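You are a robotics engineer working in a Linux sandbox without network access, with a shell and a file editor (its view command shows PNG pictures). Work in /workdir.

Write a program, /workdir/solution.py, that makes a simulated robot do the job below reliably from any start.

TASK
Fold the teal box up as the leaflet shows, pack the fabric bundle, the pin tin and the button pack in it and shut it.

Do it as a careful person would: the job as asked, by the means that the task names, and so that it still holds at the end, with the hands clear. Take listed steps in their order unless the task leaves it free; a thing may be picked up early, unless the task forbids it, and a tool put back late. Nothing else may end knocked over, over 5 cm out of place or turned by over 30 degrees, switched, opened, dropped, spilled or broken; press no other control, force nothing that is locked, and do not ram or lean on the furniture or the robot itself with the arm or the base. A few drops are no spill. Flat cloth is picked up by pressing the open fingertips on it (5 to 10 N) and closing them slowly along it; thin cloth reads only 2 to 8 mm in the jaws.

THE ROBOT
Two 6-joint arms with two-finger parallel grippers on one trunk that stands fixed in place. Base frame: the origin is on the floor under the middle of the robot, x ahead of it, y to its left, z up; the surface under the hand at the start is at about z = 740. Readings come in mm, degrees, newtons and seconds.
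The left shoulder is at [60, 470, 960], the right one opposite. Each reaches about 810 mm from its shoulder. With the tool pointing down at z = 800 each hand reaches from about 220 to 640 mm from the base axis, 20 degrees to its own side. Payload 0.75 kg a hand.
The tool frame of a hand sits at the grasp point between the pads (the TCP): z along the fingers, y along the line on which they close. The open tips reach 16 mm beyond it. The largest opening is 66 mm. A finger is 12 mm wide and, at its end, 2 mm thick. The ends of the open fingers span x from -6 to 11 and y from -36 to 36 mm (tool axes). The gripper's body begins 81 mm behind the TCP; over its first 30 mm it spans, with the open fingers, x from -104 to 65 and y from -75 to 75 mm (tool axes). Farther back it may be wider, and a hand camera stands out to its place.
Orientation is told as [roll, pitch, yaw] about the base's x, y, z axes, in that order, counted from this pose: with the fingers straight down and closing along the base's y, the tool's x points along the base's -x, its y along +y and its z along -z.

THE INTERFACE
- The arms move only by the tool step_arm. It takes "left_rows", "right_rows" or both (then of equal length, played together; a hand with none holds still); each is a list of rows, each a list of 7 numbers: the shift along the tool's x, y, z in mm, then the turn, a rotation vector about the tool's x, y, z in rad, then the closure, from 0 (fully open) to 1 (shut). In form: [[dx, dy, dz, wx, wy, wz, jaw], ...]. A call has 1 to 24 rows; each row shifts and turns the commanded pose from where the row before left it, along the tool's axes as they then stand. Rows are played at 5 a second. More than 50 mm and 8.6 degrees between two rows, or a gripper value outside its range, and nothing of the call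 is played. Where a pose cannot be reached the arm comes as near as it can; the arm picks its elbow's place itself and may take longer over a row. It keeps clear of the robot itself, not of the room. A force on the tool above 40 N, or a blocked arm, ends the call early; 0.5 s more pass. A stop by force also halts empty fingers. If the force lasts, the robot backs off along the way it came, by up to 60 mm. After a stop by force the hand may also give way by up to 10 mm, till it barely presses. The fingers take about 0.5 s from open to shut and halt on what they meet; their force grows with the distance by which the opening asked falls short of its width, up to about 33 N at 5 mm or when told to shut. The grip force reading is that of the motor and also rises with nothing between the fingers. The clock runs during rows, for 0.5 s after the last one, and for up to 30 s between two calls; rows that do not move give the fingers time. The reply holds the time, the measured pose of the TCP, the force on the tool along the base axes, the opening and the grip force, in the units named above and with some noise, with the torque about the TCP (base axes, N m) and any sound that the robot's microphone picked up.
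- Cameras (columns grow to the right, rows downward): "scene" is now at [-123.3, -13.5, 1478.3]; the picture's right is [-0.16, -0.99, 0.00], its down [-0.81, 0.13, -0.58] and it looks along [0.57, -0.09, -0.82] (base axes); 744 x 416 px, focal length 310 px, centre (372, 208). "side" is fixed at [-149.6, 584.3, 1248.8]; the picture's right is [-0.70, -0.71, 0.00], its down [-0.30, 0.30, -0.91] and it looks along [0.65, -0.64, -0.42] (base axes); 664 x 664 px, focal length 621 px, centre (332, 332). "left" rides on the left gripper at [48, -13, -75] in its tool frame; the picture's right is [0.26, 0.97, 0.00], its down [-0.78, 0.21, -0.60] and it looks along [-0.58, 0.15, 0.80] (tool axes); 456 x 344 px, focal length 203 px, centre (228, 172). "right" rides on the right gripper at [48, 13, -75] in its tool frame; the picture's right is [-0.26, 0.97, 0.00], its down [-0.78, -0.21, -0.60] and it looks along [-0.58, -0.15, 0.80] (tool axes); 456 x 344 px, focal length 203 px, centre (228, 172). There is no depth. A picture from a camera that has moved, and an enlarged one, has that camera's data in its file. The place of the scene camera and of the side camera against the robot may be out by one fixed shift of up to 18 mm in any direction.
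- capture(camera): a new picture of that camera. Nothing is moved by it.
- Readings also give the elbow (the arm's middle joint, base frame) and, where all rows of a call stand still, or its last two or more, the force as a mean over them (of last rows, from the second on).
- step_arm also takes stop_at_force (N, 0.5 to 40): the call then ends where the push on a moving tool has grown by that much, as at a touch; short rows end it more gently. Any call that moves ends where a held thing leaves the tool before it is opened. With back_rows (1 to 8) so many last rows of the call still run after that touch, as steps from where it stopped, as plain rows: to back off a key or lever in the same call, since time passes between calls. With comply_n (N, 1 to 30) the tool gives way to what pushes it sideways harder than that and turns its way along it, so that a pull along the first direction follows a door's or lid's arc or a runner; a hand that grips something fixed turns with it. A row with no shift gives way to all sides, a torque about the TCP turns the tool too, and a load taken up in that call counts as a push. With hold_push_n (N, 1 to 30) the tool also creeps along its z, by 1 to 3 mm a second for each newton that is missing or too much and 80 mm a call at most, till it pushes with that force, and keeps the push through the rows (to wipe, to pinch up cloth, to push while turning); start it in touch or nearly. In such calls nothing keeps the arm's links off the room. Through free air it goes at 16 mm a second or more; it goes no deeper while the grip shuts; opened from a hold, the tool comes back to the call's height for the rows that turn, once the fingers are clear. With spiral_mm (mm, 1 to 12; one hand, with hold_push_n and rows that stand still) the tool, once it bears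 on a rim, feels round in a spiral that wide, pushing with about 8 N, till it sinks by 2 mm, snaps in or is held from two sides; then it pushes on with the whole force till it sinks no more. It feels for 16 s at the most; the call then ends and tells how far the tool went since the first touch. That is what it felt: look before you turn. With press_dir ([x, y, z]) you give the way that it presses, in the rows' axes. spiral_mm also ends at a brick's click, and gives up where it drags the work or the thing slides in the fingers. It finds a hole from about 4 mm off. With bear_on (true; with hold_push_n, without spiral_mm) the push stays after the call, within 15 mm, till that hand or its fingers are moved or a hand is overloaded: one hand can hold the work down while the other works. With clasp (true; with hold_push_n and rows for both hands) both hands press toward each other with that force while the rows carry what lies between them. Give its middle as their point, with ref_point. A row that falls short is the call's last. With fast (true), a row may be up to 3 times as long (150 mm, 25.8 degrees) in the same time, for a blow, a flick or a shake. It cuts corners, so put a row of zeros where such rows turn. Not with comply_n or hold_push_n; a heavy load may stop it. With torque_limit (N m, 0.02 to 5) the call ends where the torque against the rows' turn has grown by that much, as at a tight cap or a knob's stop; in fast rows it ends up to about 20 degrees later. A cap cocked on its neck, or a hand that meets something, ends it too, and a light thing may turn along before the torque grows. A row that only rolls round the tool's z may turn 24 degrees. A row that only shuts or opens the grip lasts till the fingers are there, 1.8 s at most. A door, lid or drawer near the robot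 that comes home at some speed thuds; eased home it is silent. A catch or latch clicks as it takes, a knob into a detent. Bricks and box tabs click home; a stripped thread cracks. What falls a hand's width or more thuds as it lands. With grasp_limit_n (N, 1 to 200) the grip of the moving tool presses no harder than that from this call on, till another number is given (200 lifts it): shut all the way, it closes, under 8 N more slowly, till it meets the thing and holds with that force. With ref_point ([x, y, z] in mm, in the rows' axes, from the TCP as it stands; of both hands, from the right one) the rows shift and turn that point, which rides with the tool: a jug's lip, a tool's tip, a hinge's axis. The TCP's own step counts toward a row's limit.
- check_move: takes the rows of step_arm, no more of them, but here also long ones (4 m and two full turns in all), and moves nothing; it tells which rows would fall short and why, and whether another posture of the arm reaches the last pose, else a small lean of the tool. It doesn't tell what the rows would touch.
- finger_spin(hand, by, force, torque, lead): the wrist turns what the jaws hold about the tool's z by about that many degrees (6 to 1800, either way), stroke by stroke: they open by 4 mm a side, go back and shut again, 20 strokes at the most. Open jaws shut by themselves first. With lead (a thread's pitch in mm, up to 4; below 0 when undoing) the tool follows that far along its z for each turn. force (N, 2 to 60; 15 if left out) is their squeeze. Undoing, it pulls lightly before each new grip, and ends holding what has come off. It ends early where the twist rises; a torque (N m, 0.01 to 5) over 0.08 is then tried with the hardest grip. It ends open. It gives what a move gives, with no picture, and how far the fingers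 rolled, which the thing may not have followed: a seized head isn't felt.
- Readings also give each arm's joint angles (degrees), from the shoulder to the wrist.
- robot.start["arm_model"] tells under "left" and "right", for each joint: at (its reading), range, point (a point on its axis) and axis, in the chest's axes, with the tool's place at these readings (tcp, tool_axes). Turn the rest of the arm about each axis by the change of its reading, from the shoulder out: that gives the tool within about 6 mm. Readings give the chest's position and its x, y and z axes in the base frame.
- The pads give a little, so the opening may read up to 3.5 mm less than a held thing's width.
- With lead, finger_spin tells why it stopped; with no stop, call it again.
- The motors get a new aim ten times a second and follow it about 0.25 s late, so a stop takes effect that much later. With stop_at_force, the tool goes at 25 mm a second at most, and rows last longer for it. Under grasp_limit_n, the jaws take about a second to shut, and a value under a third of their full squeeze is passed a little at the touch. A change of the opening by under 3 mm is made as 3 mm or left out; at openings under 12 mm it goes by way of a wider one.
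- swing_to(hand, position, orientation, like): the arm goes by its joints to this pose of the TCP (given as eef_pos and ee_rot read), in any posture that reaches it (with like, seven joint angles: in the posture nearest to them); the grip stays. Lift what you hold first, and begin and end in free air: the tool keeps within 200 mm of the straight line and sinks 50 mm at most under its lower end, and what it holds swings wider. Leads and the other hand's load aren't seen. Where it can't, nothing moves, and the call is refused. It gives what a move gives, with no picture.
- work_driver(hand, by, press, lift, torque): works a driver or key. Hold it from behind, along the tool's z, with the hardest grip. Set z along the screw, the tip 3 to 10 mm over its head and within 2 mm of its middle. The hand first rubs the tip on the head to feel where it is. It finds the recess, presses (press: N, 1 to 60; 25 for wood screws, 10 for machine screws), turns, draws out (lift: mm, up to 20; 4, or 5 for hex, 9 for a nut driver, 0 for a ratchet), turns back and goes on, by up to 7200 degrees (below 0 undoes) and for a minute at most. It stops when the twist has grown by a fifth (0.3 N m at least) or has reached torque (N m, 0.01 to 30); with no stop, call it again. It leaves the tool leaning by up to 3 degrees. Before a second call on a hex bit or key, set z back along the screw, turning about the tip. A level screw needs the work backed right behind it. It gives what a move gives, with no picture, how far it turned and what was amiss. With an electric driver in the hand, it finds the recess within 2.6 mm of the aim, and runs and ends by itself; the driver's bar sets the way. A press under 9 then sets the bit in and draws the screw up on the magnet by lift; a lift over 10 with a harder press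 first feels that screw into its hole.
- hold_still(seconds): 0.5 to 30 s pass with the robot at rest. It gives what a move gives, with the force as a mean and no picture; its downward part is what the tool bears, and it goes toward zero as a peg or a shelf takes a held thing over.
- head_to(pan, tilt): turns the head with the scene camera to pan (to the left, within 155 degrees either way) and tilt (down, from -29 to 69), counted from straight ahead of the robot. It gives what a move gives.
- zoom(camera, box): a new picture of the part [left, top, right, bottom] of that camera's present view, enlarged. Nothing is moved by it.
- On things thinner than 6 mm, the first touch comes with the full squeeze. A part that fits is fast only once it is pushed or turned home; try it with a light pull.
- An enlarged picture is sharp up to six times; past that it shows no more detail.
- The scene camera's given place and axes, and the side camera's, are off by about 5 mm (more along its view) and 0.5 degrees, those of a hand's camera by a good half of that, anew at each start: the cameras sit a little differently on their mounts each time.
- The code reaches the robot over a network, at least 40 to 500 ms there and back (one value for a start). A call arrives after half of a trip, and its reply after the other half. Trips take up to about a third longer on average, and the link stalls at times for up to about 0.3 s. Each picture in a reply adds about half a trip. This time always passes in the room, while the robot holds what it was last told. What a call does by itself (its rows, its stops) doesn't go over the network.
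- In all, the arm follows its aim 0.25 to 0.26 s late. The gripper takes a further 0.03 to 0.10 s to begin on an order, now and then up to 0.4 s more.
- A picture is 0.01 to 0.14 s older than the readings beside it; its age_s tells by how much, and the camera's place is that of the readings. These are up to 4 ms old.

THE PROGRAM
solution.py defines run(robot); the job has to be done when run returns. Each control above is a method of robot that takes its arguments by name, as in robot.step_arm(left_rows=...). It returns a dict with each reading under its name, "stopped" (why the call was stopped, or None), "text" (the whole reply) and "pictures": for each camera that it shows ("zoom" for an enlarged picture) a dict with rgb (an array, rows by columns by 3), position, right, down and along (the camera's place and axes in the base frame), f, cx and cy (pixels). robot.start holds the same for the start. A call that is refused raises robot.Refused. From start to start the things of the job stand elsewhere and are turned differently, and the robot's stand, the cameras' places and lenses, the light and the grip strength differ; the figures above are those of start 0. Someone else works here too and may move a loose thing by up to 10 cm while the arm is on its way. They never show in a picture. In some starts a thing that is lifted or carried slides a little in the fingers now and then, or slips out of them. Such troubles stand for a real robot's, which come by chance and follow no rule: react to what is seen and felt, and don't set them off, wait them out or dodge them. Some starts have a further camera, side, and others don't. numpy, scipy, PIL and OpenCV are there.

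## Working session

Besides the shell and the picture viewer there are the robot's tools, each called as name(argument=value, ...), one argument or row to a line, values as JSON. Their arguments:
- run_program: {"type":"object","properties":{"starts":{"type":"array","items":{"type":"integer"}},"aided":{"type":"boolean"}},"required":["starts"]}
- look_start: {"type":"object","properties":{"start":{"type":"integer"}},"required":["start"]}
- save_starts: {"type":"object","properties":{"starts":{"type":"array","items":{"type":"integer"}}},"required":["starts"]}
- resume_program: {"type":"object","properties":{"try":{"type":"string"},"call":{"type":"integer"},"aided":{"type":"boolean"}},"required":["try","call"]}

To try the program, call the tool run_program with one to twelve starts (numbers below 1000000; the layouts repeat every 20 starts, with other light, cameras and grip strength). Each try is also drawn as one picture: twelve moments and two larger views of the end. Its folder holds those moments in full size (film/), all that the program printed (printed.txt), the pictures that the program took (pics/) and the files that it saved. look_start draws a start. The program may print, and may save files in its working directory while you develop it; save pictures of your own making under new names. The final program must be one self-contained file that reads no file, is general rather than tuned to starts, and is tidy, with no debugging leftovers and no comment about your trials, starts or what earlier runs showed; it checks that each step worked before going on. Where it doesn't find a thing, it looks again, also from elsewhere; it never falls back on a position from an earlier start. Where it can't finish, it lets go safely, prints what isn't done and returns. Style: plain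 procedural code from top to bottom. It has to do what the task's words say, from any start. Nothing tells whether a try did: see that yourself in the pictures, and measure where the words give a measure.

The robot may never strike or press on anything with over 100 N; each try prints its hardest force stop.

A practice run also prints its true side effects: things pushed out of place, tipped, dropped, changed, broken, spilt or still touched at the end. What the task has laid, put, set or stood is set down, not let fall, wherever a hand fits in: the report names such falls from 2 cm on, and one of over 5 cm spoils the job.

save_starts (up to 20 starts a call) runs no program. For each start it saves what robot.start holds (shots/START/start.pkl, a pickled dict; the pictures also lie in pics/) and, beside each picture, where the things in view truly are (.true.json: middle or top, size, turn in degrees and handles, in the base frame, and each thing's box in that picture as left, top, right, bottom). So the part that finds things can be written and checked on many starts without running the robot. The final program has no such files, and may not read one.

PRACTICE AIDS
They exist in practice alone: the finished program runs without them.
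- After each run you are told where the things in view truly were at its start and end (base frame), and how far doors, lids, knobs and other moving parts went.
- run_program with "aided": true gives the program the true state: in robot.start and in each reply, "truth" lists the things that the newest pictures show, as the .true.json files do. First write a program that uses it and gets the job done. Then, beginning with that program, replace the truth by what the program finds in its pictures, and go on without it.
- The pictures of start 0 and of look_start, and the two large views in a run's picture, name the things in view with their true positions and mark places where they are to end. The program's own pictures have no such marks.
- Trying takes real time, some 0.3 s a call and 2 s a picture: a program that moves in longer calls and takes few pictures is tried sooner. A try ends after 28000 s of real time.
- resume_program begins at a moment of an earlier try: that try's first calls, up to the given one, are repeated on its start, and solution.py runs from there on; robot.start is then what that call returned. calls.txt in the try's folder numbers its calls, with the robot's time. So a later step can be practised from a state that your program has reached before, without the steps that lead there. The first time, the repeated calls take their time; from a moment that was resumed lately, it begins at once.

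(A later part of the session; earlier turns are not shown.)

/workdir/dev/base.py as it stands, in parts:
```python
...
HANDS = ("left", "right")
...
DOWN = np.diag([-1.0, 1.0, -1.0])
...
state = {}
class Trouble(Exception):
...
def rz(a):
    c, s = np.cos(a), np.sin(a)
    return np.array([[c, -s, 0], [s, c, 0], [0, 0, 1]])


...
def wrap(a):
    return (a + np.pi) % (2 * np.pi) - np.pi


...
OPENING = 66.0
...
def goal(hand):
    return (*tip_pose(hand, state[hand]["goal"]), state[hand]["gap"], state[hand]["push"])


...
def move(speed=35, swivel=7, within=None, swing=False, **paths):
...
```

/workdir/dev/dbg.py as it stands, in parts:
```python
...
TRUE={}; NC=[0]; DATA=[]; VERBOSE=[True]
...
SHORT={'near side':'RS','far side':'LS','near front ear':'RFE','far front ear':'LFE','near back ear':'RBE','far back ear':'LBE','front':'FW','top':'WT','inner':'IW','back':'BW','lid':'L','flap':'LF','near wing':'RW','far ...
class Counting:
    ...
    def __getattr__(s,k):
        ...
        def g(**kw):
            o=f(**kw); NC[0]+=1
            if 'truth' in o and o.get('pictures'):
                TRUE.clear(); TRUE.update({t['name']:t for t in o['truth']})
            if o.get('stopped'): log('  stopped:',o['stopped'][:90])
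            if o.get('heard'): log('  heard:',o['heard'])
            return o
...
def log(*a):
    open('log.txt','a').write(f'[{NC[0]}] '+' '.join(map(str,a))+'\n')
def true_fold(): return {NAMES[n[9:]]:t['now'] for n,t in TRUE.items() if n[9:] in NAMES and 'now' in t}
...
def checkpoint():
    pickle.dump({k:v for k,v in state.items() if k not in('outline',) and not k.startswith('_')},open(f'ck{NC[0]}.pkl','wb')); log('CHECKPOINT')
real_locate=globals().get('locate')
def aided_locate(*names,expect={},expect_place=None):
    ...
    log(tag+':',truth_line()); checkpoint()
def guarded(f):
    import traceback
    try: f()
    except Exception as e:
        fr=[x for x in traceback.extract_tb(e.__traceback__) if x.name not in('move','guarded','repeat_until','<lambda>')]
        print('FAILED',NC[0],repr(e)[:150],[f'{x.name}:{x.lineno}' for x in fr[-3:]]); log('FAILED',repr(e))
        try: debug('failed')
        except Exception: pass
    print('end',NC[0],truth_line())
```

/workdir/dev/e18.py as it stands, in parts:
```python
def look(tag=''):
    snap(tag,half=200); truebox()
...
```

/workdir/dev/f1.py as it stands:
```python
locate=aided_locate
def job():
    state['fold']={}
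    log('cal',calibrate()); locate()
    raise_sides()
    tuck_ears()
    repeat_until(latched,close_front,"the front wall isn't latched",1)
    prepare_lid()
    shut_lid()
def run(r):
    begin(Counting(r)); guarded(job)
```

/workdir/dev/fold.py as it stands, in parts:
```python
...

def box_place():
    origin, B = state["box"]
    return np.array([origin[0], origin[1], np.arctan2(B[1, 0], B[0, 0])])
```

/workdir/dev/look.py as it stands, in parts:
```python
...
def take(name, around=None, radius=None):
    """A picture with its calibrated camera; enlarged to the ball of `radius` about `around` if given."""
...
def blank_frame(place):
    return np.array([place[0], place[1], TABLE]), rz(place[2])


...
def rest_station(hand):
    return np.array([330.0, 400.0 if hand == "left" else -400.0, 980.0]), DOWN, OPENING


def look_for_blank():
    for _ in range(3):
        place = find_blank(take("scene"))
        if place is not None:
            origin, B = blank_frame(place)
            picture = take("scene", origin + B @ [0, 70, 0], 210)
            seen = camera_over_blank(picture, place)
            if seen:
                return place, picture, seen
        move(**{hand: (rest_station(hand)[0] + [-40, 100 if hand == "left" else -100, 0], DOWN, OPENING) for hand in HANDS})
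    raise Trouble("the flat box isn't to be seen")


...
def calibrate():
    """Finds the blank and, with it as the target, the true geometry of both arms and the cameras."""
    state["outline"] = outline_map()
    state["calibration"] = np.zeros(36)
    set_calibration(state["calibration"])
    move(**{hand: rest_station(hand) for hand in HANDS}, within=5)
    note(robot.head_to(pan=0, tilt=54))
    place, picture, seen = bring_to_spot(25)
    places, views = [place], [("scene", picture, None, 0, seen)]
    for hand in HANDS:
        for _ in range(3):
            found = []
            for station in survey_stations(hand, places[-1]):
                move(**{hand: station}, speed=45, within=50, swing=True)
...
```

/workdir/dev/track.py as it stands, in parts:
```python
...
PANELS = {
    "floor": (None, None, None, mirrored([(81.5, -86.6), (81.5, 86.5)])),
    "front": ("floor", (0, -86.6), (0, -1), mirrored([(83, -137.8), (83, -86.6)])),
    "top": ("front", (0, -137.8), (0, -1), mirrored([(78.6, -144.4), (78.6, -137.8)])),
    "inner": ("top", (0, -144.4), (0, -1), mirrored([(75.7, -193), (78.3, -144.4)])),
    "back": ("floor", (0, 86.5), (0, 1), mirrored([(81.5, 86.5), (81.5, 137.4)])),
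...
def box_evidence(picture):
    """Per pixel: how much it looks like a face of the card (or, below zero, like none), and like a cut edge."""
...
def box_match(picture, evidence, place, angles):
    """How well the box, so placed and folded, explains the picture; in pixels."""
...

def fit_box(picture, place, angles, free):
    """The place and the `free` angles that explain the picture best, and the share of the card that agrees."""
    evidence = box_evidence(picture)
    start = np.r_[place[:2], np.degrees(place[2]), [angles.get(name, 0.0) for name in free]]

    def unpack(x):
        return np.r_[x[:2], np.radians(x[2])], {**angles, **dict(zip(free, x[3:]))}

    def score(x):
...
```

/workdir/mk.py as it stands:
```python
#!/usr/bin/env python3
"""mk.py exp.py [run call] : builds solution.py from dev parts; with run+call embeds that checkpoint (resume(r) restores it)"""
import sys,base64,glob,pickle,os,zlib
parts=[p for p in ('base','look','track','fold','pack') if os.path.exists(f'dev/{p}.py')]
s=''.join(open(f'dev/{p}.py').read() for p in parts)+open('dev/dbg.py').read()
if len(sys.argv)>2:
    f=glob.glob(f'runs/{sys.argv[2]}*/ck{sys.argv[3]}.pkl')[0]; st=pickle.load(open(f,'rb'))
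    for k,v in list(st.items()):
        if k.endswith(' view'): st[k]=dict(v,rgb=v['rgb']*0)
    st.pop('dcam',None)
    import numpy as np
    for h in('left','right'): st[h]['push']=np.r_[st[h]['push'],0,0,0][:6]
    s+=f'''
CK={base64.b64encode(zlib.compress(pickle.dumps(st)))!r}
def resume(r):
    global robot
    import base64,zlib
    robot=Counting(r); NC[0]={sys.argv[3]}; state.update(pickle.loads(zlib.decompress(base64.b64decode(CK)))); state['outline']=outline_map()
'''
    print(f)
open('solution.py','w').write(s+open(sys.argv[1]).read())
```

View /tmp/tt.png

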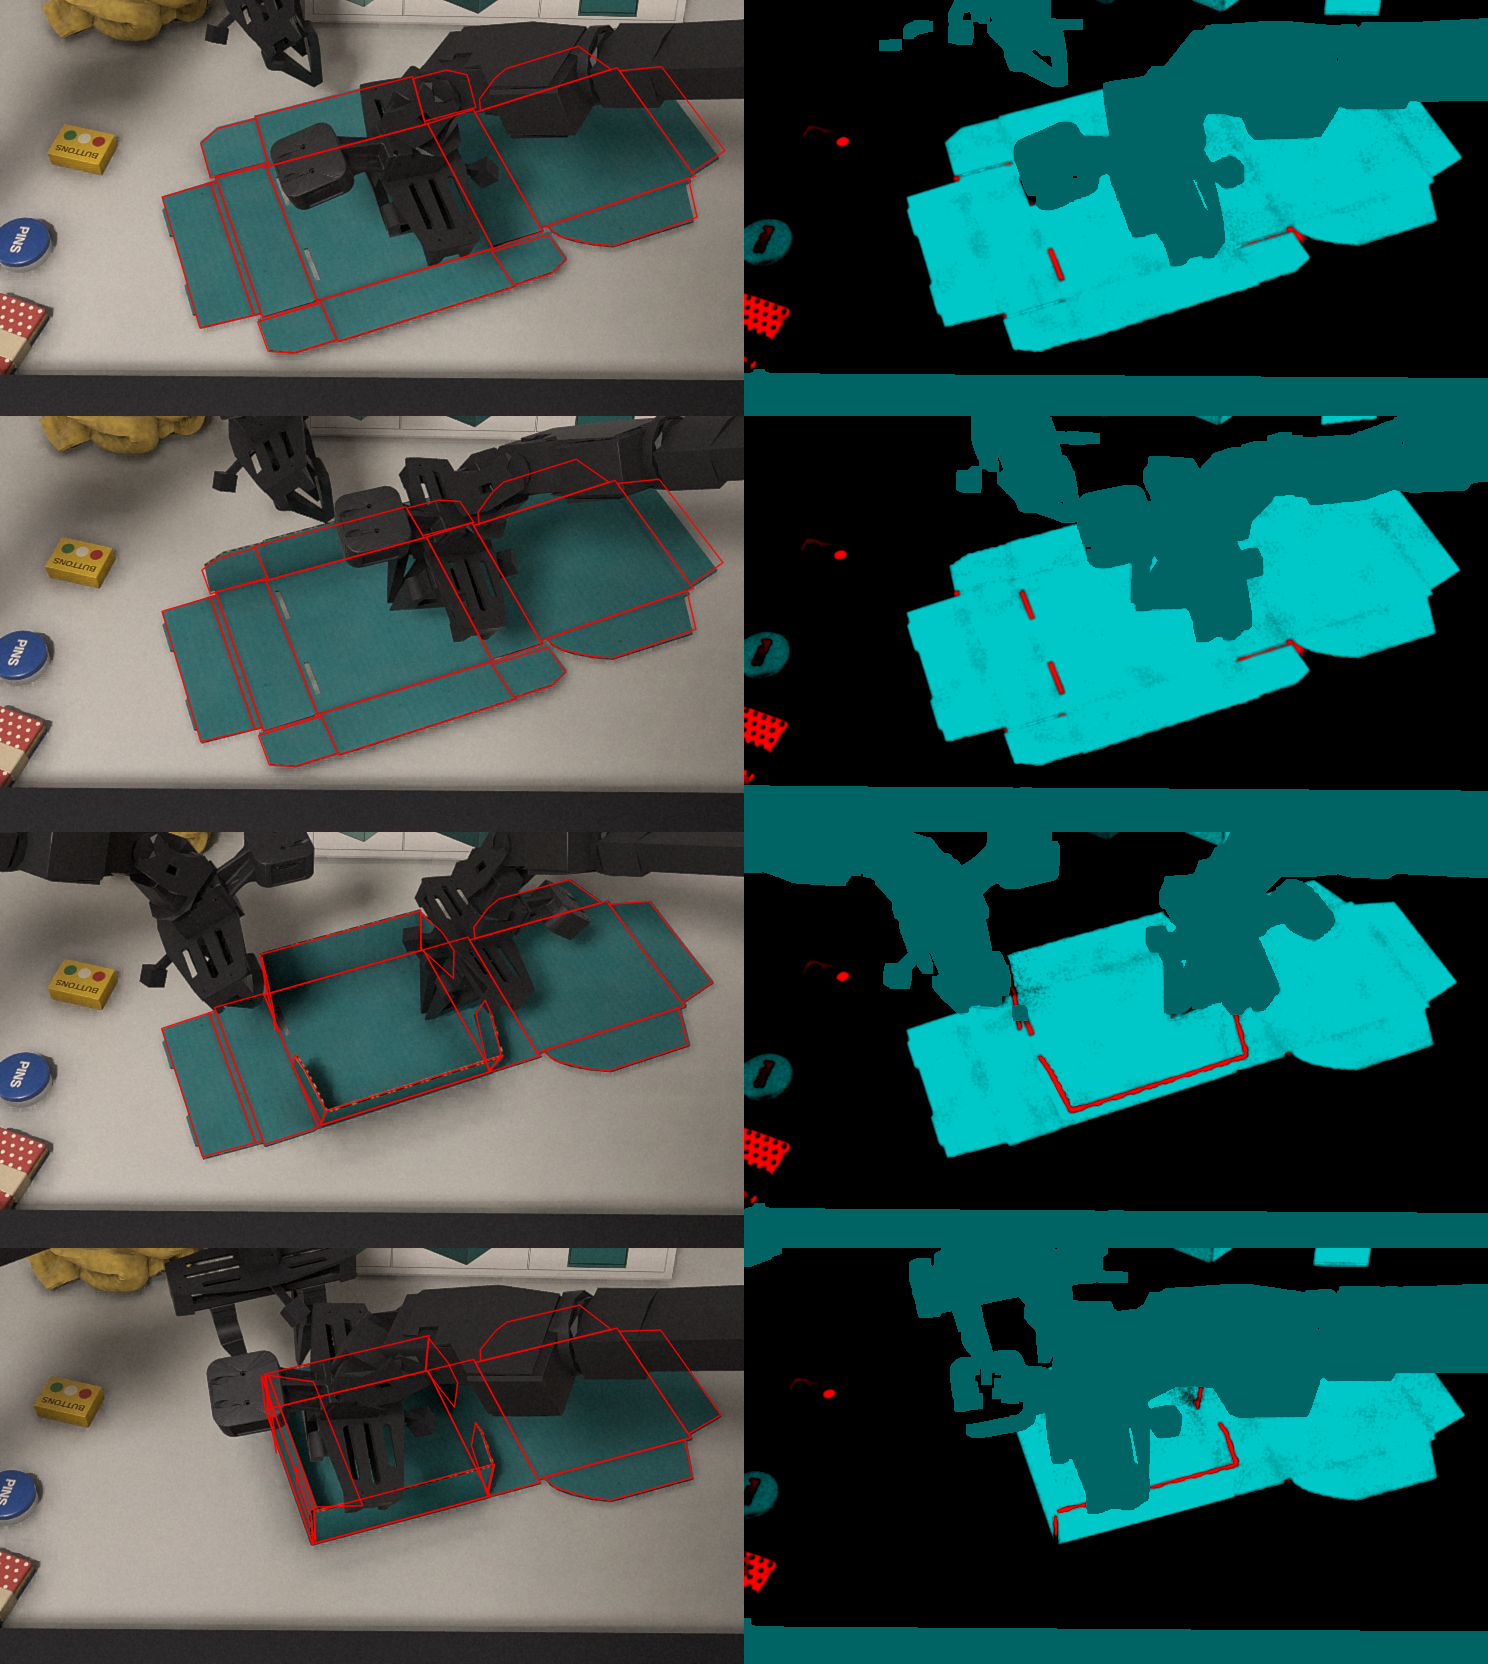

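```bash
cd /workdir && python3 - <<'EOF'
s=open('dev/track.py').read()
i=s.index('def fit_box(')
s=s[:i]+'''def fit_box(pictures, place, angles, free):
    """The place and the `free` angles that explain the pictures best. The first picture alone fixes the place."""
    evidence = [box_evidence(picture) for picture in pictures]
    count = 3 + len(free)
    start = np.r_[place[:2], np.degrees(place[2]), [angles.get(name, 0.0) for name in free], np.zeros(2 * len(pictures) - 2)]
    known = {}

    def unpack(x):
        return np.r_[x[:2], np.radians(x[2])], {**angles, **dict(zip(free, np.clip(x[3:count], -5, 150)))}

    def match(k, x):
        slip = np.r_[0, 0, x[count:]][2 * k:2 * k + 2]
        key = (k, *x[:count], *slip)
        if key not in known:
            picture = dict(pictures[k], at=pictures[k]["at"] + pictures[k]["axes"][:, :2] @ slip)
            known[key] = box_match(picture, evidence[k], *unpack(x))[0] - 3 * slip @ slip
        return known[key]

    def score(x):
        return sum(match(k, x) for k in range(len(pictures))) - 1.5 * np.abs(x - start)[3:count].sum()

    single = list(np.diag(np.r_[1, 1, 0.4, [1.2] * len(free), np.ones(len(start) - count)]))
    ways = single + [single[2] + single[0] * k for k in (-0.8, 0.8)]
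    ways += [single[3 + i] - k * single[3 + j] for i, a in enumerate(free) for j, b in enumerate(free) if PANELS[b][0] == a for k in (1, 1.4)]
    x, best = start, score(start)
    for step in (8, 4, "sweep", 4, 2, "sweep", 2, 1, 0.5):
        if step == "sweep":
            for k in range(3, count):
                best, x = max(((score(y), y) for y in [x] + [np.r_[x[:k], a, x[k + 1:]] for a in range(-4, 125, 4)]), key=lambda t: t[0])
            continue
        for _ in range(8):
            before = best
            for way in ways:
                for sign in (1, -1):
                    while (trial := score(x + sign * step * way)) > best:
                        x, best = x + sign * step * way, trial
            if best == before:
                break
    place, angles = unpack(x)
    place = fit_box(pictures[:1], place, angles, ())[0] if len(pictures) > 1 else place
    return place, angles, agreement(pictures[0], evidence[0], place, angles)


def agreement(picture, evidence, place, angles):
    """The overlap of the box, so placed and folded, with the card in the picture; from 0 to 1."""
    cover = box_match(picture, evidence, place, angles)[1] > 0
    patches, _ = ndimage.label(evidence[0] > 0)
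    card = np.isin(patches, patches[cover & (patches > 0)])
    return np.sum(cover & card) / max(1, np.sum((cover & (evidence[0] != 0)) | card))


def box_place():
    origin, B = state["box"]
    return np.array([origin[0], origin[1], np.arctan2(B[1, 0], B[0, 0])])


def at_rest(hand):
    return np.linalg.norm(goal(hand)[0] - rest_station(hand)[0]) < 5


def locate(*free, expect={}, expect_place=None):
    """Measures where the box stands and how far the named creases are folded; looks further if it isn't as expected."""
    place = box_place() if expect_place is None else expect_place
    angles = {**state["fold"], **expect}
    for radius in (220, 330, 330):
        middle = blank_frame(place)[0] + blank_frame(place)[1] @ [0, 70, 50]
        pictures = [take(name, middle, radius) for name in ["scene"] + [hand for hand in HANDS if at_rest(hand)]]
        if radius > 220:
            around = [place + [dx, dy, a] for dx, dy in ((0, 0), (70, 0), (-70, 0), (0, 70), (0, -70)) for a in (0, -0.4, 0.4)]
            place = max((fit_box(pictures[:1], guess, angles, ()) for guess in around), key=lambda fit: fit[2])[0]
            free = [name for name in PANELS if name != "floor"]
        place, found, share = fit_box(pictures, place, angles, free)
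        seen(pictures, place, found, free, share)
        if share > 0.88:
            state.update(box=blank_frame(place), fold=found)
            return
    raise Trouble("the box doesn't look as it should")
'''
open('dev/track.py','w').write(s)
f=open('dev/fold.py').read()
f=f[:f.index('\n\ndef box_place')]
open('dev/fold.py','w').write(f)
l=open('dev/look.py').read()
l=l.replace('''    return np.array([330.0, 400.0 if hand == "left" else -400.0, 980.0]), DOWN, OPENING''','''    """A pose beside the box from which the hand's camera sees it."""
    side = 1 if hand == "left" else -1
    return np.array([370.0, 400.0 if side > 0 else -470.0, 960.0]), rz(np.radians(-80 * side)) @ DOWN, OPENING''')
l=l.replace('''(rest_station(hand)[0] + [-40, 100 if hand == "left" else -100, 0], DOWN, OPENING) for hand in HANDS})''','''(rest_station(hand)[0] + [-40, 100 if hand == "left" else -100, 0], DOWN, OPENING) for hand in HANDS}, swing=True)''')
l=l.replace('''move(**{hand: rest_station(hand) for hand in HANDS}, within=5)''','''move(**{hand: rest_station(hand) for hand in HANDS}, within=5, swing=True)''')
open('dev/look.py','w').write(l)
d=open('dev/dbg.py').read()
i=d.index("real_locate="); j=d.index("def guarded")
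d=d[:i]+'''def seen(pictures,place,found,free,share):
    import sys
    tag=sys._getframe(2).f_code.co_name; t=TRUE.get('teal box'); f=true_fold()
    err=np.r_[place[:2]-t['centre'][:2],np.degrees(wrap(place[2]-np.radians(t['yaw'])))] if t else None
    log(f"{tag}: at {place[:2].round().astype(int)} y{np.degrees(place[2])%360:.0f} err {err} t{t and t['tilt']} ag {share:.2f} "+' '.join(f"{SHORT[n]}={found[n]:.0f}/{f.get(n,np.nan):.0f}" for n in free)+' ; '+' '.join(f"{SHORT[n]}={f[n]:.0f}" for n in f if n not in free and abs(f[n]-found.get(n,0))>4))
    pickle.dump(dict(tag=tag,pics=[{k:p[k] for k in('rgb','at','axes','f','cx','cy')} for p in pictures],prior=(box_place(),dict(state['fold'])),place=place,found=found,free=free,truth=dict(TRUE),true_fold=f),open(f'loc{NC[0]}.pkl','wb'))
    if share>0.88:
        state.update(box=blank_frame(place),fold=found); checkpoint()
'''+d[j:]
d=d.replace("TRUE.clear(); TRUE.update(","TRUE.update(").replace('''            if 'truth' in o and''','''            if k=='step_arm': TRUE.clear()
            if 'truth' in o and''').replace("locate=aided_locate\n","").replace("; log('CHECKPOINT')","")
open('dev/dbg.py','w').write(d)
EOF
cat dev/fake.py; tail -5 dev/fold.py; cat dev/dbg.py | sed -n 6,20p
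```

```text
"""python3 dev/fake.py [-v] [dx dy dyaw]: dry run of the steps with perfect tracking; prints reach/singularity/clearance per move"""
import numpy as np, sys, traceback, pickle, glob
from scipy.spatial import cKDTree
G={'__name__':'x'}; exec(open('/workdir/solution.py').read(),G); st=G['state']
def grid(*r): return np.stack(np.meshgrid(*[np.linspace(a,b,max(2,int(abs(b-a)/8)+1)) for a,b in r]),-1).reshape(-1,3)
BODY=np.vstack([grid((-32,28),(-75,75),(-97,-125)),grid((-110,-62),(-22,22),(-105,-150)),grid((-62,-30),(-12,12),(-110,-130)),grid((-30,30),(-32,32),(-125,-235)),grid((40,62),(-22,22),(-85,-110))])
def cloud(h,q,gap):
    p,R=G['tip_pose'](h,q); pts=[BODY]
    for s in np.arange(0,98,6):
        w=min(5+.37*s,29); a=gap/2+.07*s; b=gap/2+min(2+.45*s,29)
        for sg in(1,-1): pts.append(grid((-w,w),(sg*a,sg*b),(-s,-s)))
    P=p+np.vstack(pts)@R.T
    e,w,_,_=G['chain'](h,q); F=e+np.linspace(0,1,12)[:,None]*(w-e)
    return np.vstack([P]+[F+d*30 for d in np.r_[np.eye(3),-np.eye(3)]])
def boxcloud():
    import cv2; out=[]
    for n,(_,_,_,c) in G['PANELS'].items():
        c=np.array(c,np.float32); g=grid((c[:,0].min(),c[:,0].max()),(c[:,1].min(),c[:,1].max()),(1.5,1.5))
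        g=g[[cv2.pointPolygonTest(c,(float(x),float(y)),True)>-1 for x,y,_ in g]]
        out.append(G['on_panel'](n,st['fold'],g)@st['box'][1].T+st['box'][0])
    return cKDTree(np.vstack(out))
n=[0,0]; SW=[False]
lj=G['lay_out_by_joints']
def lj2(*a): SW[0]=True; return lj(*a)
G['lay_out_by_joints']=lj2
def play(tracks,**o):
    L=len(next(iter(tracks.values()))); m={h:[999,0,9999,0,999,999] for h in tracks}; dm=999; bc=boxcloud() if SW[0] else None; SW[0]=False
    for k in range(L):
        for h,t in tracks.items():
            q,gap,push=t[k]; dq=np.degrees(np.abs(q-st[h]['goal']).max()); st[h].update(goal=q,q=q,gap=gap,push=push)
            p,R=G['tip_pose'](h,q); a=m[h]; a[0]=min(a[0],abs(np.degrees(q[4]))); a[1]=max(a[1],G['wrist_reach'](h,p,R)); a[3]=max(a[3],dq)
        if k%3==0 or k==L-1 or bc:
            C={h:cloud(h,st[h]['q'],st[h]['gap']) for h in G['HANDS']}
            dm=min(dm,cKDTree(C['left']).query(C['right'][::2])[0].min())
            for h in tracks:
                c=C[h]; m[h][2]=min(m[h][2],np.maximum(c[:,0]-180,c[:,2]-830).min()); m[h][4]=min(m[h][4],c[:len(BODY),2].min()-740)
                if bc: m[h][5]=min(m[h][5],bc.query(c)[0].min())
    n[0]+=1+(L-1)//24; n[1]+=L*.2+.8
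    f=[x for x in traceback.extract_stack() if x.filename=='<string>' and x.name not in('move','settle','<lambda>')]
    bad=dm<25 or any(a[0]<14 or a[1]>585 or a[2]<15 or a[3]>17 or a[4]<24 or a[5]<18 for a in m.values())
    if bad or '-v' in sys.argv: print('!' if bad else ' ',*[f'{x.name}:{x.lineno}' for x in f[-2:]],f'n{L} apart{dm:.0f}',*[f"| {h[0]} q4>{a[0]:.0f} reach{a[1]:.0f} plat{a[2]:.0f} dq{a[3]:.0f} body{a[4]:.0f} box{a[5]:.0f} q={np.degrees(st[h]['q']).round().astype(int)}" for h,a in m.items()])
class Rb:
    start={}; Refused=Exception
    def __getattr__(s,k): return lambda **kw: st['reply']
def locate(*names,expect={},expect_place=None):
    st['fold'].update(expect); who=sys._getframe(1).f_code.co_name
    if who=='tip_up': st['fold'].update({'far side':9} if not st['fold'].get('far side') else {'far side':33,'near side':10})
    if who in('roll_wing','sweep_wing'): st['fold'].update(back=30,lid=24)
    if expect_place is not None: st['box']=G['blank_frame'](expect_place)
a=[float(x) for x in sys.argv[1:] if x!='-v']+[0,0,0]
def calibrate():
    st.update(pickle.load(open(glob.glob('/workdir/runs/020_start7/ck77.pkl')[0],'rb')))
    for h in G['HANDS']: st[h]['push']=np.zeros(6); st[h].update(offset=np.zeros(6),shift=np.zeros(3)); st[h]['goal']=st[h]['q']=G['posture'](h,*G['rest_station'](h)[:2])
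    st['reply']=dict(st['reply'],left_width=9,right_width=3,heard='click'); st['box']=G['blank_frame'](G['SPOT']+[a[0],a[1],np.radians(a[2])])
G.update(play=play,FAKE=True,locate=locate,calibrate=calibrate,robot=Rb())
for k in('debug','checkpoint','learn_friction','note','take','log','print'): G[k]=lambda *a,**k:None
if 'fake_hook' in G: G['fake_hook']()
G['job'](); print('calls, seconds',n)
        if off_spot(box_place()) < within:
            return
        drag_blank(box_place())
        locate(expect_place=SPOT)
    raise Trouble("the box can't be slid to where both hands reach it")
SHORT={'near side':'RS','far side':'LS','near front ear':'RFE','far front ear':'LFE','near back ear':'RBE','far back ear':'LBE','front':'FW','top':'WT','inner':'IW','back':'BW','lid':'L','flap':'LF','near wing':'RW','far wing':'LW'}
class Counting:
    def __init__(s,r): s.r=r; s.start=r.start; s.Refused=r.Refused
    def __getattr__(s,k):
        f=getattr(s.r,k)
        def g(**kw):
            o=f(**kw); NC[0]+=1
            if k=='step_arm': TRUE.clear()
            if 'truth' in o and o.get('pictures'):
                TRUE.update({t['name']:t for t in o['truth']})
            if o.get('stopped'): log('  stopped:',o['stopped'][:90])
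            if o.get('heard'): log('  heard:',o['heard'])
            return o
        return g
def log(*a):
```

```bash
cd /workdir && python3 mk.py dev/f1.py && python3 dev/fake.py
```

```text
Traceback (most recent call last):
  File "/workdir/dev/fake.py", line 4, in <module>
    G={'__name__':'x'}; exec(open('/workdir/solution.py').read(),G); st=G['state']
                        ~~~~^^^^^^^^^^^^^^^^^^^^^^^^^^^^^^^^^^^^^^^
  File "<string>", line 1442, in <module>
NameError: name 'aided_locate' is not defined
```

```bash
cd /workdir && sed -i '/^locate=aided_locate/d' dev/f1.py && python3 mk.py dev/f1.py && python3 dev/fake.py
```

```text
! repeat_until:953 tip_up:988 n16 apart72 | r q4>42 reach502 plat14 dq2 body93 box999 q=[ 64  36  96 -10  42 146] | l q4>50 reach568 plat161 dq0 body42 box999 q=[ -40   61   53  -29   50 -128]
! tip_up:989 park:933 n11 apart90 | l q4>50 reach574 plat161 dq3 body42 box999 q=[ -40   51   50  -25   62 -135] | r q4>42 reach463 plat14 dq3 body93 box999 q=[ 64  25  92  -8  58 143]
! shut_lid:1376 park:934 n13 apart157 | l q4>48 reach458 plat148 dq7 body188 box74 q=[-13  -5 112   0  73  67] | r q4>50 reach451 plat148 dq8 body186 box1 q=[  1  -7 114   0  73 -79]
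calls, seconds [196, 515.5999999999997]
```

run_program(
  starts=[7,2,13],
  aided=true,
)

```text
start 7: the program ran to its end; ended at 431 s after 224 calls; force stops 1, the hardest at 44 N; side effects: kit box right side is still touched; picture: runs/053_start7/film.png
truly, at the start (base frame, mm): teal box middle [336.0, -103.0, 741.0], turned -126.0 degrees; fabric bundle middle [247.0, 299.0, 749.0], turned 159.0 degrees; teal box inside top [337.0, -104.0, 743.0], turned -126.0 degrees; pin tin middle [349.0, 299.0, 749.0], turned 171.0 degrees; button pack middle [464.0, 263.0, 749.0], turned 75.0 degrees; teal box front wall middle [245.0, -37.0, 741.0], turned to -0.0 degrees (shut 90.0, open 0.0); teal box left front ear middle [308.0, 50.0, 741.0], turned to -0.0 degrees (shut 90.0, open 0.0); teal box wall top middle [222.0, -20.0, 741.0], turned to -0.0 degrees (shut 90.0, open 0.0); teal box inner wall middle [199.0, -3.0, 741.0], turned to -0.0 degrees (shut 90.0, open 0.0); teal box left side middle [399.0, -17.0, 741.0], turned to -0.0 degrees (shut 90.0, open 0.0); teal box right front ear middle [182.0, -123.0, 741.0], turned to -0.0 degrees (shut 90.0, open 0.0); teal box right side middle [272.0, -190.0, 741.0], turned to -0.0 degrees (shut 90.0, open 0.0); teal box back wall middle [426.0, -169.0, 741.0], turned to -0.0 degrees (shut 90.0, open 0.0); teal box left back ear middle [489.0, -83.0, 741.0], turned to 0.0 degrees (shut 90.0, open 0.0); thread cone middle [595.0, 615.0, 771.0], turned -90.0 degrees; teal box right back ear middle [362.0, -255.0, 741.0], turned to 0.0 degrees (shut 90.0, open 0.0)
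truly, at the end (base frame, mm): teal box middle [397.0, -30.0, 751.0], turned -162.0 degrees; fabric bundle middle [247.0, 299.0, 749.0], turned 159.0 degrees; teal box inside top [398.0, -32.0, 753.0], turned -162.0 degrees; pin tin middle [349.0, 299.0, 749.0], turned 171.0 degrees; button pack middle [464.0, 263.0, 749.0], turned 75.0 degrees; teal box inner wall middle [345.0, 131.0, 762.0], turned to 0.0 degrees (shut 90.0, open 0.0); teal box right side middle [320.0, -57.0, 780.0], turned to 87.3 degrees (shut 90.0, open 0.0); teal box wall top middle [354.0, 104.0, 761.0], turned to -0.0 degrees (shut 90.0, open 0.0); teal box right back ear middle [374.0, -139.0, 774.0], turned to 65.0 degrees (shut 90.0, open 0.0); teal box front wall middle [363.0, 77.0, 759.0], turned to 0.0 degrees (shut 90.0, open 0.0); teal box right front ear middle [321.0, 34.0, 786.0], turned to 82.8 degrees (shut 90.0, open 0.0); teal box back wall middle [432.0, -137.0, 745.0], turned to 3.9 degrees (shut 90.0, open 0.0); teal box left front ear middle [432.0, 70.0, 788.0], turned to 82.3 degrees (shut 90.0, open 0.0); teal box left back ear middle [490.0, -101.0, 775.0], turned to 66.1 degrees (shut 90.0, open 0.0); teal box left side middle [484.0, -3.0, 772.0], turned to 70.9 degrees (shut 90.0, open 0.0); teal box right lid wing middle [374.0, -272.0, 750.0], turned to 1.4 degrees (shut 90.0, open 0.0)
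truly, parts that move: teal box front wall turns from 90 (shut) to 0 (open) degrees: -0 at the start, -0 to 5.1 on the way, 0 at the end; teal box left front ear turns from 90 (shut) to 0 (open) degrees: -0 at the start, -1.1 to 142.3 on the way, 82.3 at the end; teal box wall top turns from 90 (shut) to 0 (open) degrees: -0 at the start, -0.1 to -0 on the way, -0 at the end; teal box inner wall turns from 90 (shut) to 0 (open) degrees: -0 at the start, -0 to 0.1 on the way, 0 at the end; teal box left side turns from 90 (shut) to 0 (open) degrees: -0 at the start, -0 to 134.7 on the way, 70.9 at the end; teal box right front ear turns from 90 (shut) to 0 (open) degrees: -0 at the start, -17.4 to 142.9 on the way, 82.8 at the end; teal box right side turns from 90 (shut) to 0 (open) degrees: -0 at the start, -0 to 142.4 on the way, 87.3 at the end; teal box back wall turns from 90 (shut) to 0 (open) degrees: -0 at the start, -0 to 17.1 on the way, 3.9 at the end
FAILED 223 Trouble('stopped in row 6 (left hand): the force on the tool passed its limit at 44 N (the readings are from after the stop); the commanded pose is no ['job:1447', 'close_front:1170', 'raise_front:1098']
end 224 box [397, -30, 751] y-162 t5 RS=87 LS=71 RFE=83 LFE=82 RBE=65 LBE=66 BW=4

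start 2: the program ran to its end; ended at 629 s after 301 calls; force stops 1, the hardest at 40 N; side effects: kit box lid is still touched; kit box flap is still touched; picture: runs/053_start2/film.png
truly, at the start (base frame, mm): teal box middle [459.0, -90.0, 741.0], turned -150.0 degrees; fabric bundle middle [353.0, 280.0, 749.0], turned 127.0 degrees; teal box inside top [459.0, -91.0, 743.0], turned -150.0 degrees; pin tin middle [455.0, 275.0, 749.0], turned -37.0 degrees; button pack middle [601.0, 262.0, 749.0], turned -54.0 degrees; teal box right front ear middle [310.0, -46.0, 741.0], turned to -0.0 degrees (shut 90.0, open 0.0); teal box front wall middle [403.0, 8.0, 741.0], turned to -0.0 degrees (shut 90.0, open 0.0); teal box wall top middle [388.0, 33.0, 741.0], turned to -0.0 degrees (shut 90.0, open 0.0); teal box right side middle [366.0, -143.0, 741.0], turned to -0.0 degrees (shut 90.0, open 0.0); teal box inner wall middle [374.0, 57.0, 741.0], turned to -0.0 degrees (shut 90.0, open 0.0); teal box left front ear middle [495.0, 61.0, 741.0], turned to -0.0 degrees (shut 90.0, open 0.0); teal box left side middle [552.0, -36.0, 741.0], turned to -0.0 degrees (shut 90.0, open 0.0); teal box right back ear middle [422.0, -240.0, 741.0], turned to 0.0 degrees (shut 90.0, open 0.0); teal box back wall middle [515.0, -187.0, 741.0], turned to -0.0 degrees (shut 90.0, open 0.0); teal box left back ear middle [607.0, -133.0, 741.0], turned to 0.0 degrees (shut 90.0, open 0.0); teal box right lid wing middle [486.0, -331.0, 741.0], turned to 0.0 degrees (shut 90.0, open 0.0)
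truly, at the end (base frame, mm): teal box middle [400.0, 39.0, 743.0], turned -177.0 degrees; fabric bundle middle [353.0, 280.0, 749.0], turned 127.0 degrees; teal box inside top [400.0, 38.0, 745.0], turned -177.0 degrees; pin tin middle [455.0, 275.0, 749.0], turned -37.0 degrees; button pack middle [601.0, 262.0, 749.0], turned -54.0 degrees; teal box lid flap middle [404.0, -50.0, 932.0], turned to -1.2 degrees (shut 90.0, open 0.0); teal box back wall middle [405.0, -72.0, 750.0], turned to 9.6 degrees (shut 90.0, open 0.0); teal box left back ear middle [459.0, -50.0, 771.0], turned to 71.4 degrees (shut 90.0, open 0.0); teal box right back ear middle [349.0, -55.0, 771.0], turned to 71.4 degrees (shut 90.0, open 0.0); teal box lid middle [405.0, -76.0, 833.0], turned to 94.4 degrees (shut 90.0, open 0.0); teal box left side middle [482.0, 43.0, 769.0], turned to 88.3 degrees (shut 90.0, open 0.0); teal box right side middle [318.0, 36.0, 769.0], turned to 88.3 degrees (shut 90.0, open 0.0); teal box inner wall middle [396.0, 119.0, 769.0], turned to 104.2 degrees (shut 90.0, open 0.0); teal box left lid wing middle [502.0, -70.0, 836.0], turned to 1.3 degrees (shut 90.0, open 0.0); teal box front wall middle [396.0, 126.0, 767.0], turned to 89.7 degrees (shut 90.0, open 0.0); teal box wall top middle [396.0, 124.0, 794.0], turned to 74.8 degrees (shut 90.0, open 0.0)
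truly, parts that move: teal box right front ear turns from 90 (shut) to 0 (open) degrees: -0 at the start, -20.9 to 143.7 on the way, 89.6 at the end; teal box front wall turns from 90 (shut) to 0 (open) degrees: -0 at the start, -0 to 90.7 on the way, 89.7 at the end; teal box wall top turns from 90 (shut) to 0 (open) degrees: -0 at the start, -0.1 to 96.9 on the way, 74.8 at the end; teal box right side turns from 90 (shut) to 0 (open) degrees: -0 at the start, -0 to 143.7 on the way, 88.3 at the end; teal box inner wall turns from 90 (shut) to 0 (open) degrees: -0 at the start, -0 to 108.6 on the way, 104.2 at the end; teal box left front ear turns from 90 (shut) to 0 (open) degrees: -0 at the start, -5.9 to 140.9 on the way, 90.1 at the end; teal box left side turns from 90 (shut) to 0 (open) degrees: -0 at the start, -0 to 137.5 on the way, 88.3 at the end; teal box right back ear turns from 90 (shut) to 0 (open) degrees: 0 at the start, -20.9 to 144.4 on the way, 71.4 at the end
FAILED 300 Trouble('stopped in row 7 (right hand): the force on the tool passed its limit at 40 N (the readings are from after the stop); the commanded pose is n ['job:1448', 'prepare_lid:1325', 'raise_back:1256']
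end 301 box [400, 39, 743] y-177 t1 RS=88 LS=88 RBE=71 LBE=71 FW=90 WT=75 IW=104 BW=10 L=94

start 13: the program ran to its end; ended at 516 s after 230 calls; force stops 1, the hardest at 40 N; side effects: kit box right side is still touched; kit box inner is still touched; picture: runs/053_start13/film.png
truly, at the start (base frame, mm): teal box middle [395.0, -23.0, 741.0], turned 175.0 degrees; fabric bundle middle [391.0, 321.0, 749.0], turned -92.0 degrees; teal box inside top [394.0, -25.0, 743.0], turned 175.0 degrees; pin tin middle [488.0, 309.0, 749.0], turned 62.0 degrees; button pack middle [312.0, 246.0, 749.0], turned 36.0 degrees; teal box right side middle [288.0, -13.0, 741.0], turned to -0.0 degrees (shut 90.0, open 0.0); teal box back wall middle [385.0, -135.0, 741.0], turned to -0.0 degrees (shut 90.0, open 0.0); teal box right back ear middle [278.0, -125.0, 741.0], turned to 0.0 degrees (shut 90.0, open 0.0); teal box inner wall middle [410.0, 146.0, 741.0], turned to -0.0 degrees (shut 90.0, open 0.0); teal box front wall middle [405.0, 89.0, 741.0], turned to -0.0 degrees (shut 90.0, open 0.0); teal box left side middle [501.0, -32.0, 741.0], turned to -0.0 degrees (shut 90.0, open 0.0); teal box right front ear middle [298.0, 99.0, 741.0], turned to -0.0 degrees (shut 90.0, open 0.0); teal box wall top middle [407.0, 118.0, 741.0], turned to -0.0 degrees (shut 90.0, open 0.0); teal box left back ear middle [491.0, -144.0, 741.0], turned to 0.0 degrees (shut 90.0, open 0.0); teal box left front ear middle [511.0, 80.0, 741.0], turned to -0.0 degrees (shut 90.0, open 0.0); teal box lid middle [375.0, -241.0, 741.0], turned to 0.0 degrees (shut 90.0, open 0.0)
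truly, at the end (base frame, mm): teal box middle [423.0, -41.0, 741.0], turned -177.0 degrees; fabric bundle middle [391.0, 321.0, 749.0], turned -92.0 degrees; teal box inside top [423.0, -43.0, 743.0], turned -177.0 degrees; pin tin middle [488.0, 309.0, 749.0], turned 62.0 degrees; button pack middle [312.0, 246.0, 749.0], turned 36.0 degrees; teal box wall top middle [418.0, 44.0, 796.0], turned to 13.0 degrees (shut 90.0, open 0.0); teal box right side middle [342.0, -46.0, 767.0], turned to 90.8 degrees (shut 90.0, open 0.0); teal box front wall middle [417.0, 45.0, 767.0], turned to 90.9 degrees (shut 90.0, open 0.0); teal box left front ear middle [475.0, 44.0, 772.0], turned to 92.8 degrees (shut 90.0, open 0.0); teal box inner wall middle [418.0, 34.0, 823.0], turned to 8.0 degrees (shut 90.0, open 0.0); teal box right back ear middle [373.0, -139.0, 767.0], turned to 66.6 degrees (shut 90.0, open 0.0); teal box right front ear middle [366.0, 34.0, 767.0], turned to 99.7 degrees (shut 90.0, open 0.0); teal box back wall middle [429.0, -153.0, 741.0], turned to 0.0 degrees (shut 90.0, open 0.0); teal box left side middle [508.0, -36.0, 767.0], turned to 80.2 degrees (shut 90.0, open 0.0); teal box left back ear middle [488.0, -132.0, 771.0], turned to 67.5 degrees (shut 90.0, open 0.0); teal box right lid wing middle [339.0, -269.0, 742.0], turned to 0.5 degrees (shut 90.0, open 0.0)
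truly, parts that move: teal box right side turns from 90 (shut) to 0 (open) degrees: -0 at the start, -0 to 142.9 on the way, 90.8 at the end; teal box back wall turns from 90 (shut) to 0 (open) degrees: -0 at the start, -0.3 to 11.1 on the way, 0 at the end; teal box right back ear turns from 90 (shut) to 0 (open) degrees: 0 at the start, -18.6 to 141.6 on the way, 66.6 at the end; teal box inner wall turns from 90 (shut) to 0 (open) degrees: -0 at the start, -0 to 8 on the way, 8 at the end; teal box front wall turns from 90 (shut) to 0 (open) degrees: -0 at the start, -0 to 91.3 on the way, 90.9 at the end; teal box left side turns from 90 (shut) to 0 (open) degrees: -0 at the start, -0 to 134.8 on the way, 80.2 at the end; teal box right front ear turns from 90 (shut) to 0 (open) degrees: -0 at the start, -18.6 to 143.3 on the way, 99.7 at the end; teal box wall top turns from 90 (shut) to 0 (open) degrees: -0 at the start, -0.3 to 16.3 on the way, 13 at the end
FAILED 229 Trouble('stopped in row 11 (left hand): the force on the tool passed its limit at 40 N (the readings are from after the stop); the commanded pose is n ['job:1447', 'close_front:1171', 'roll_over:1129']
end 230 box [423, -41, 741] y-177 t0 RS=90 LS=80 RFE=111 LFE=96 RBE=67 LBE=68 FW=91 WT=16 IW=4
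```

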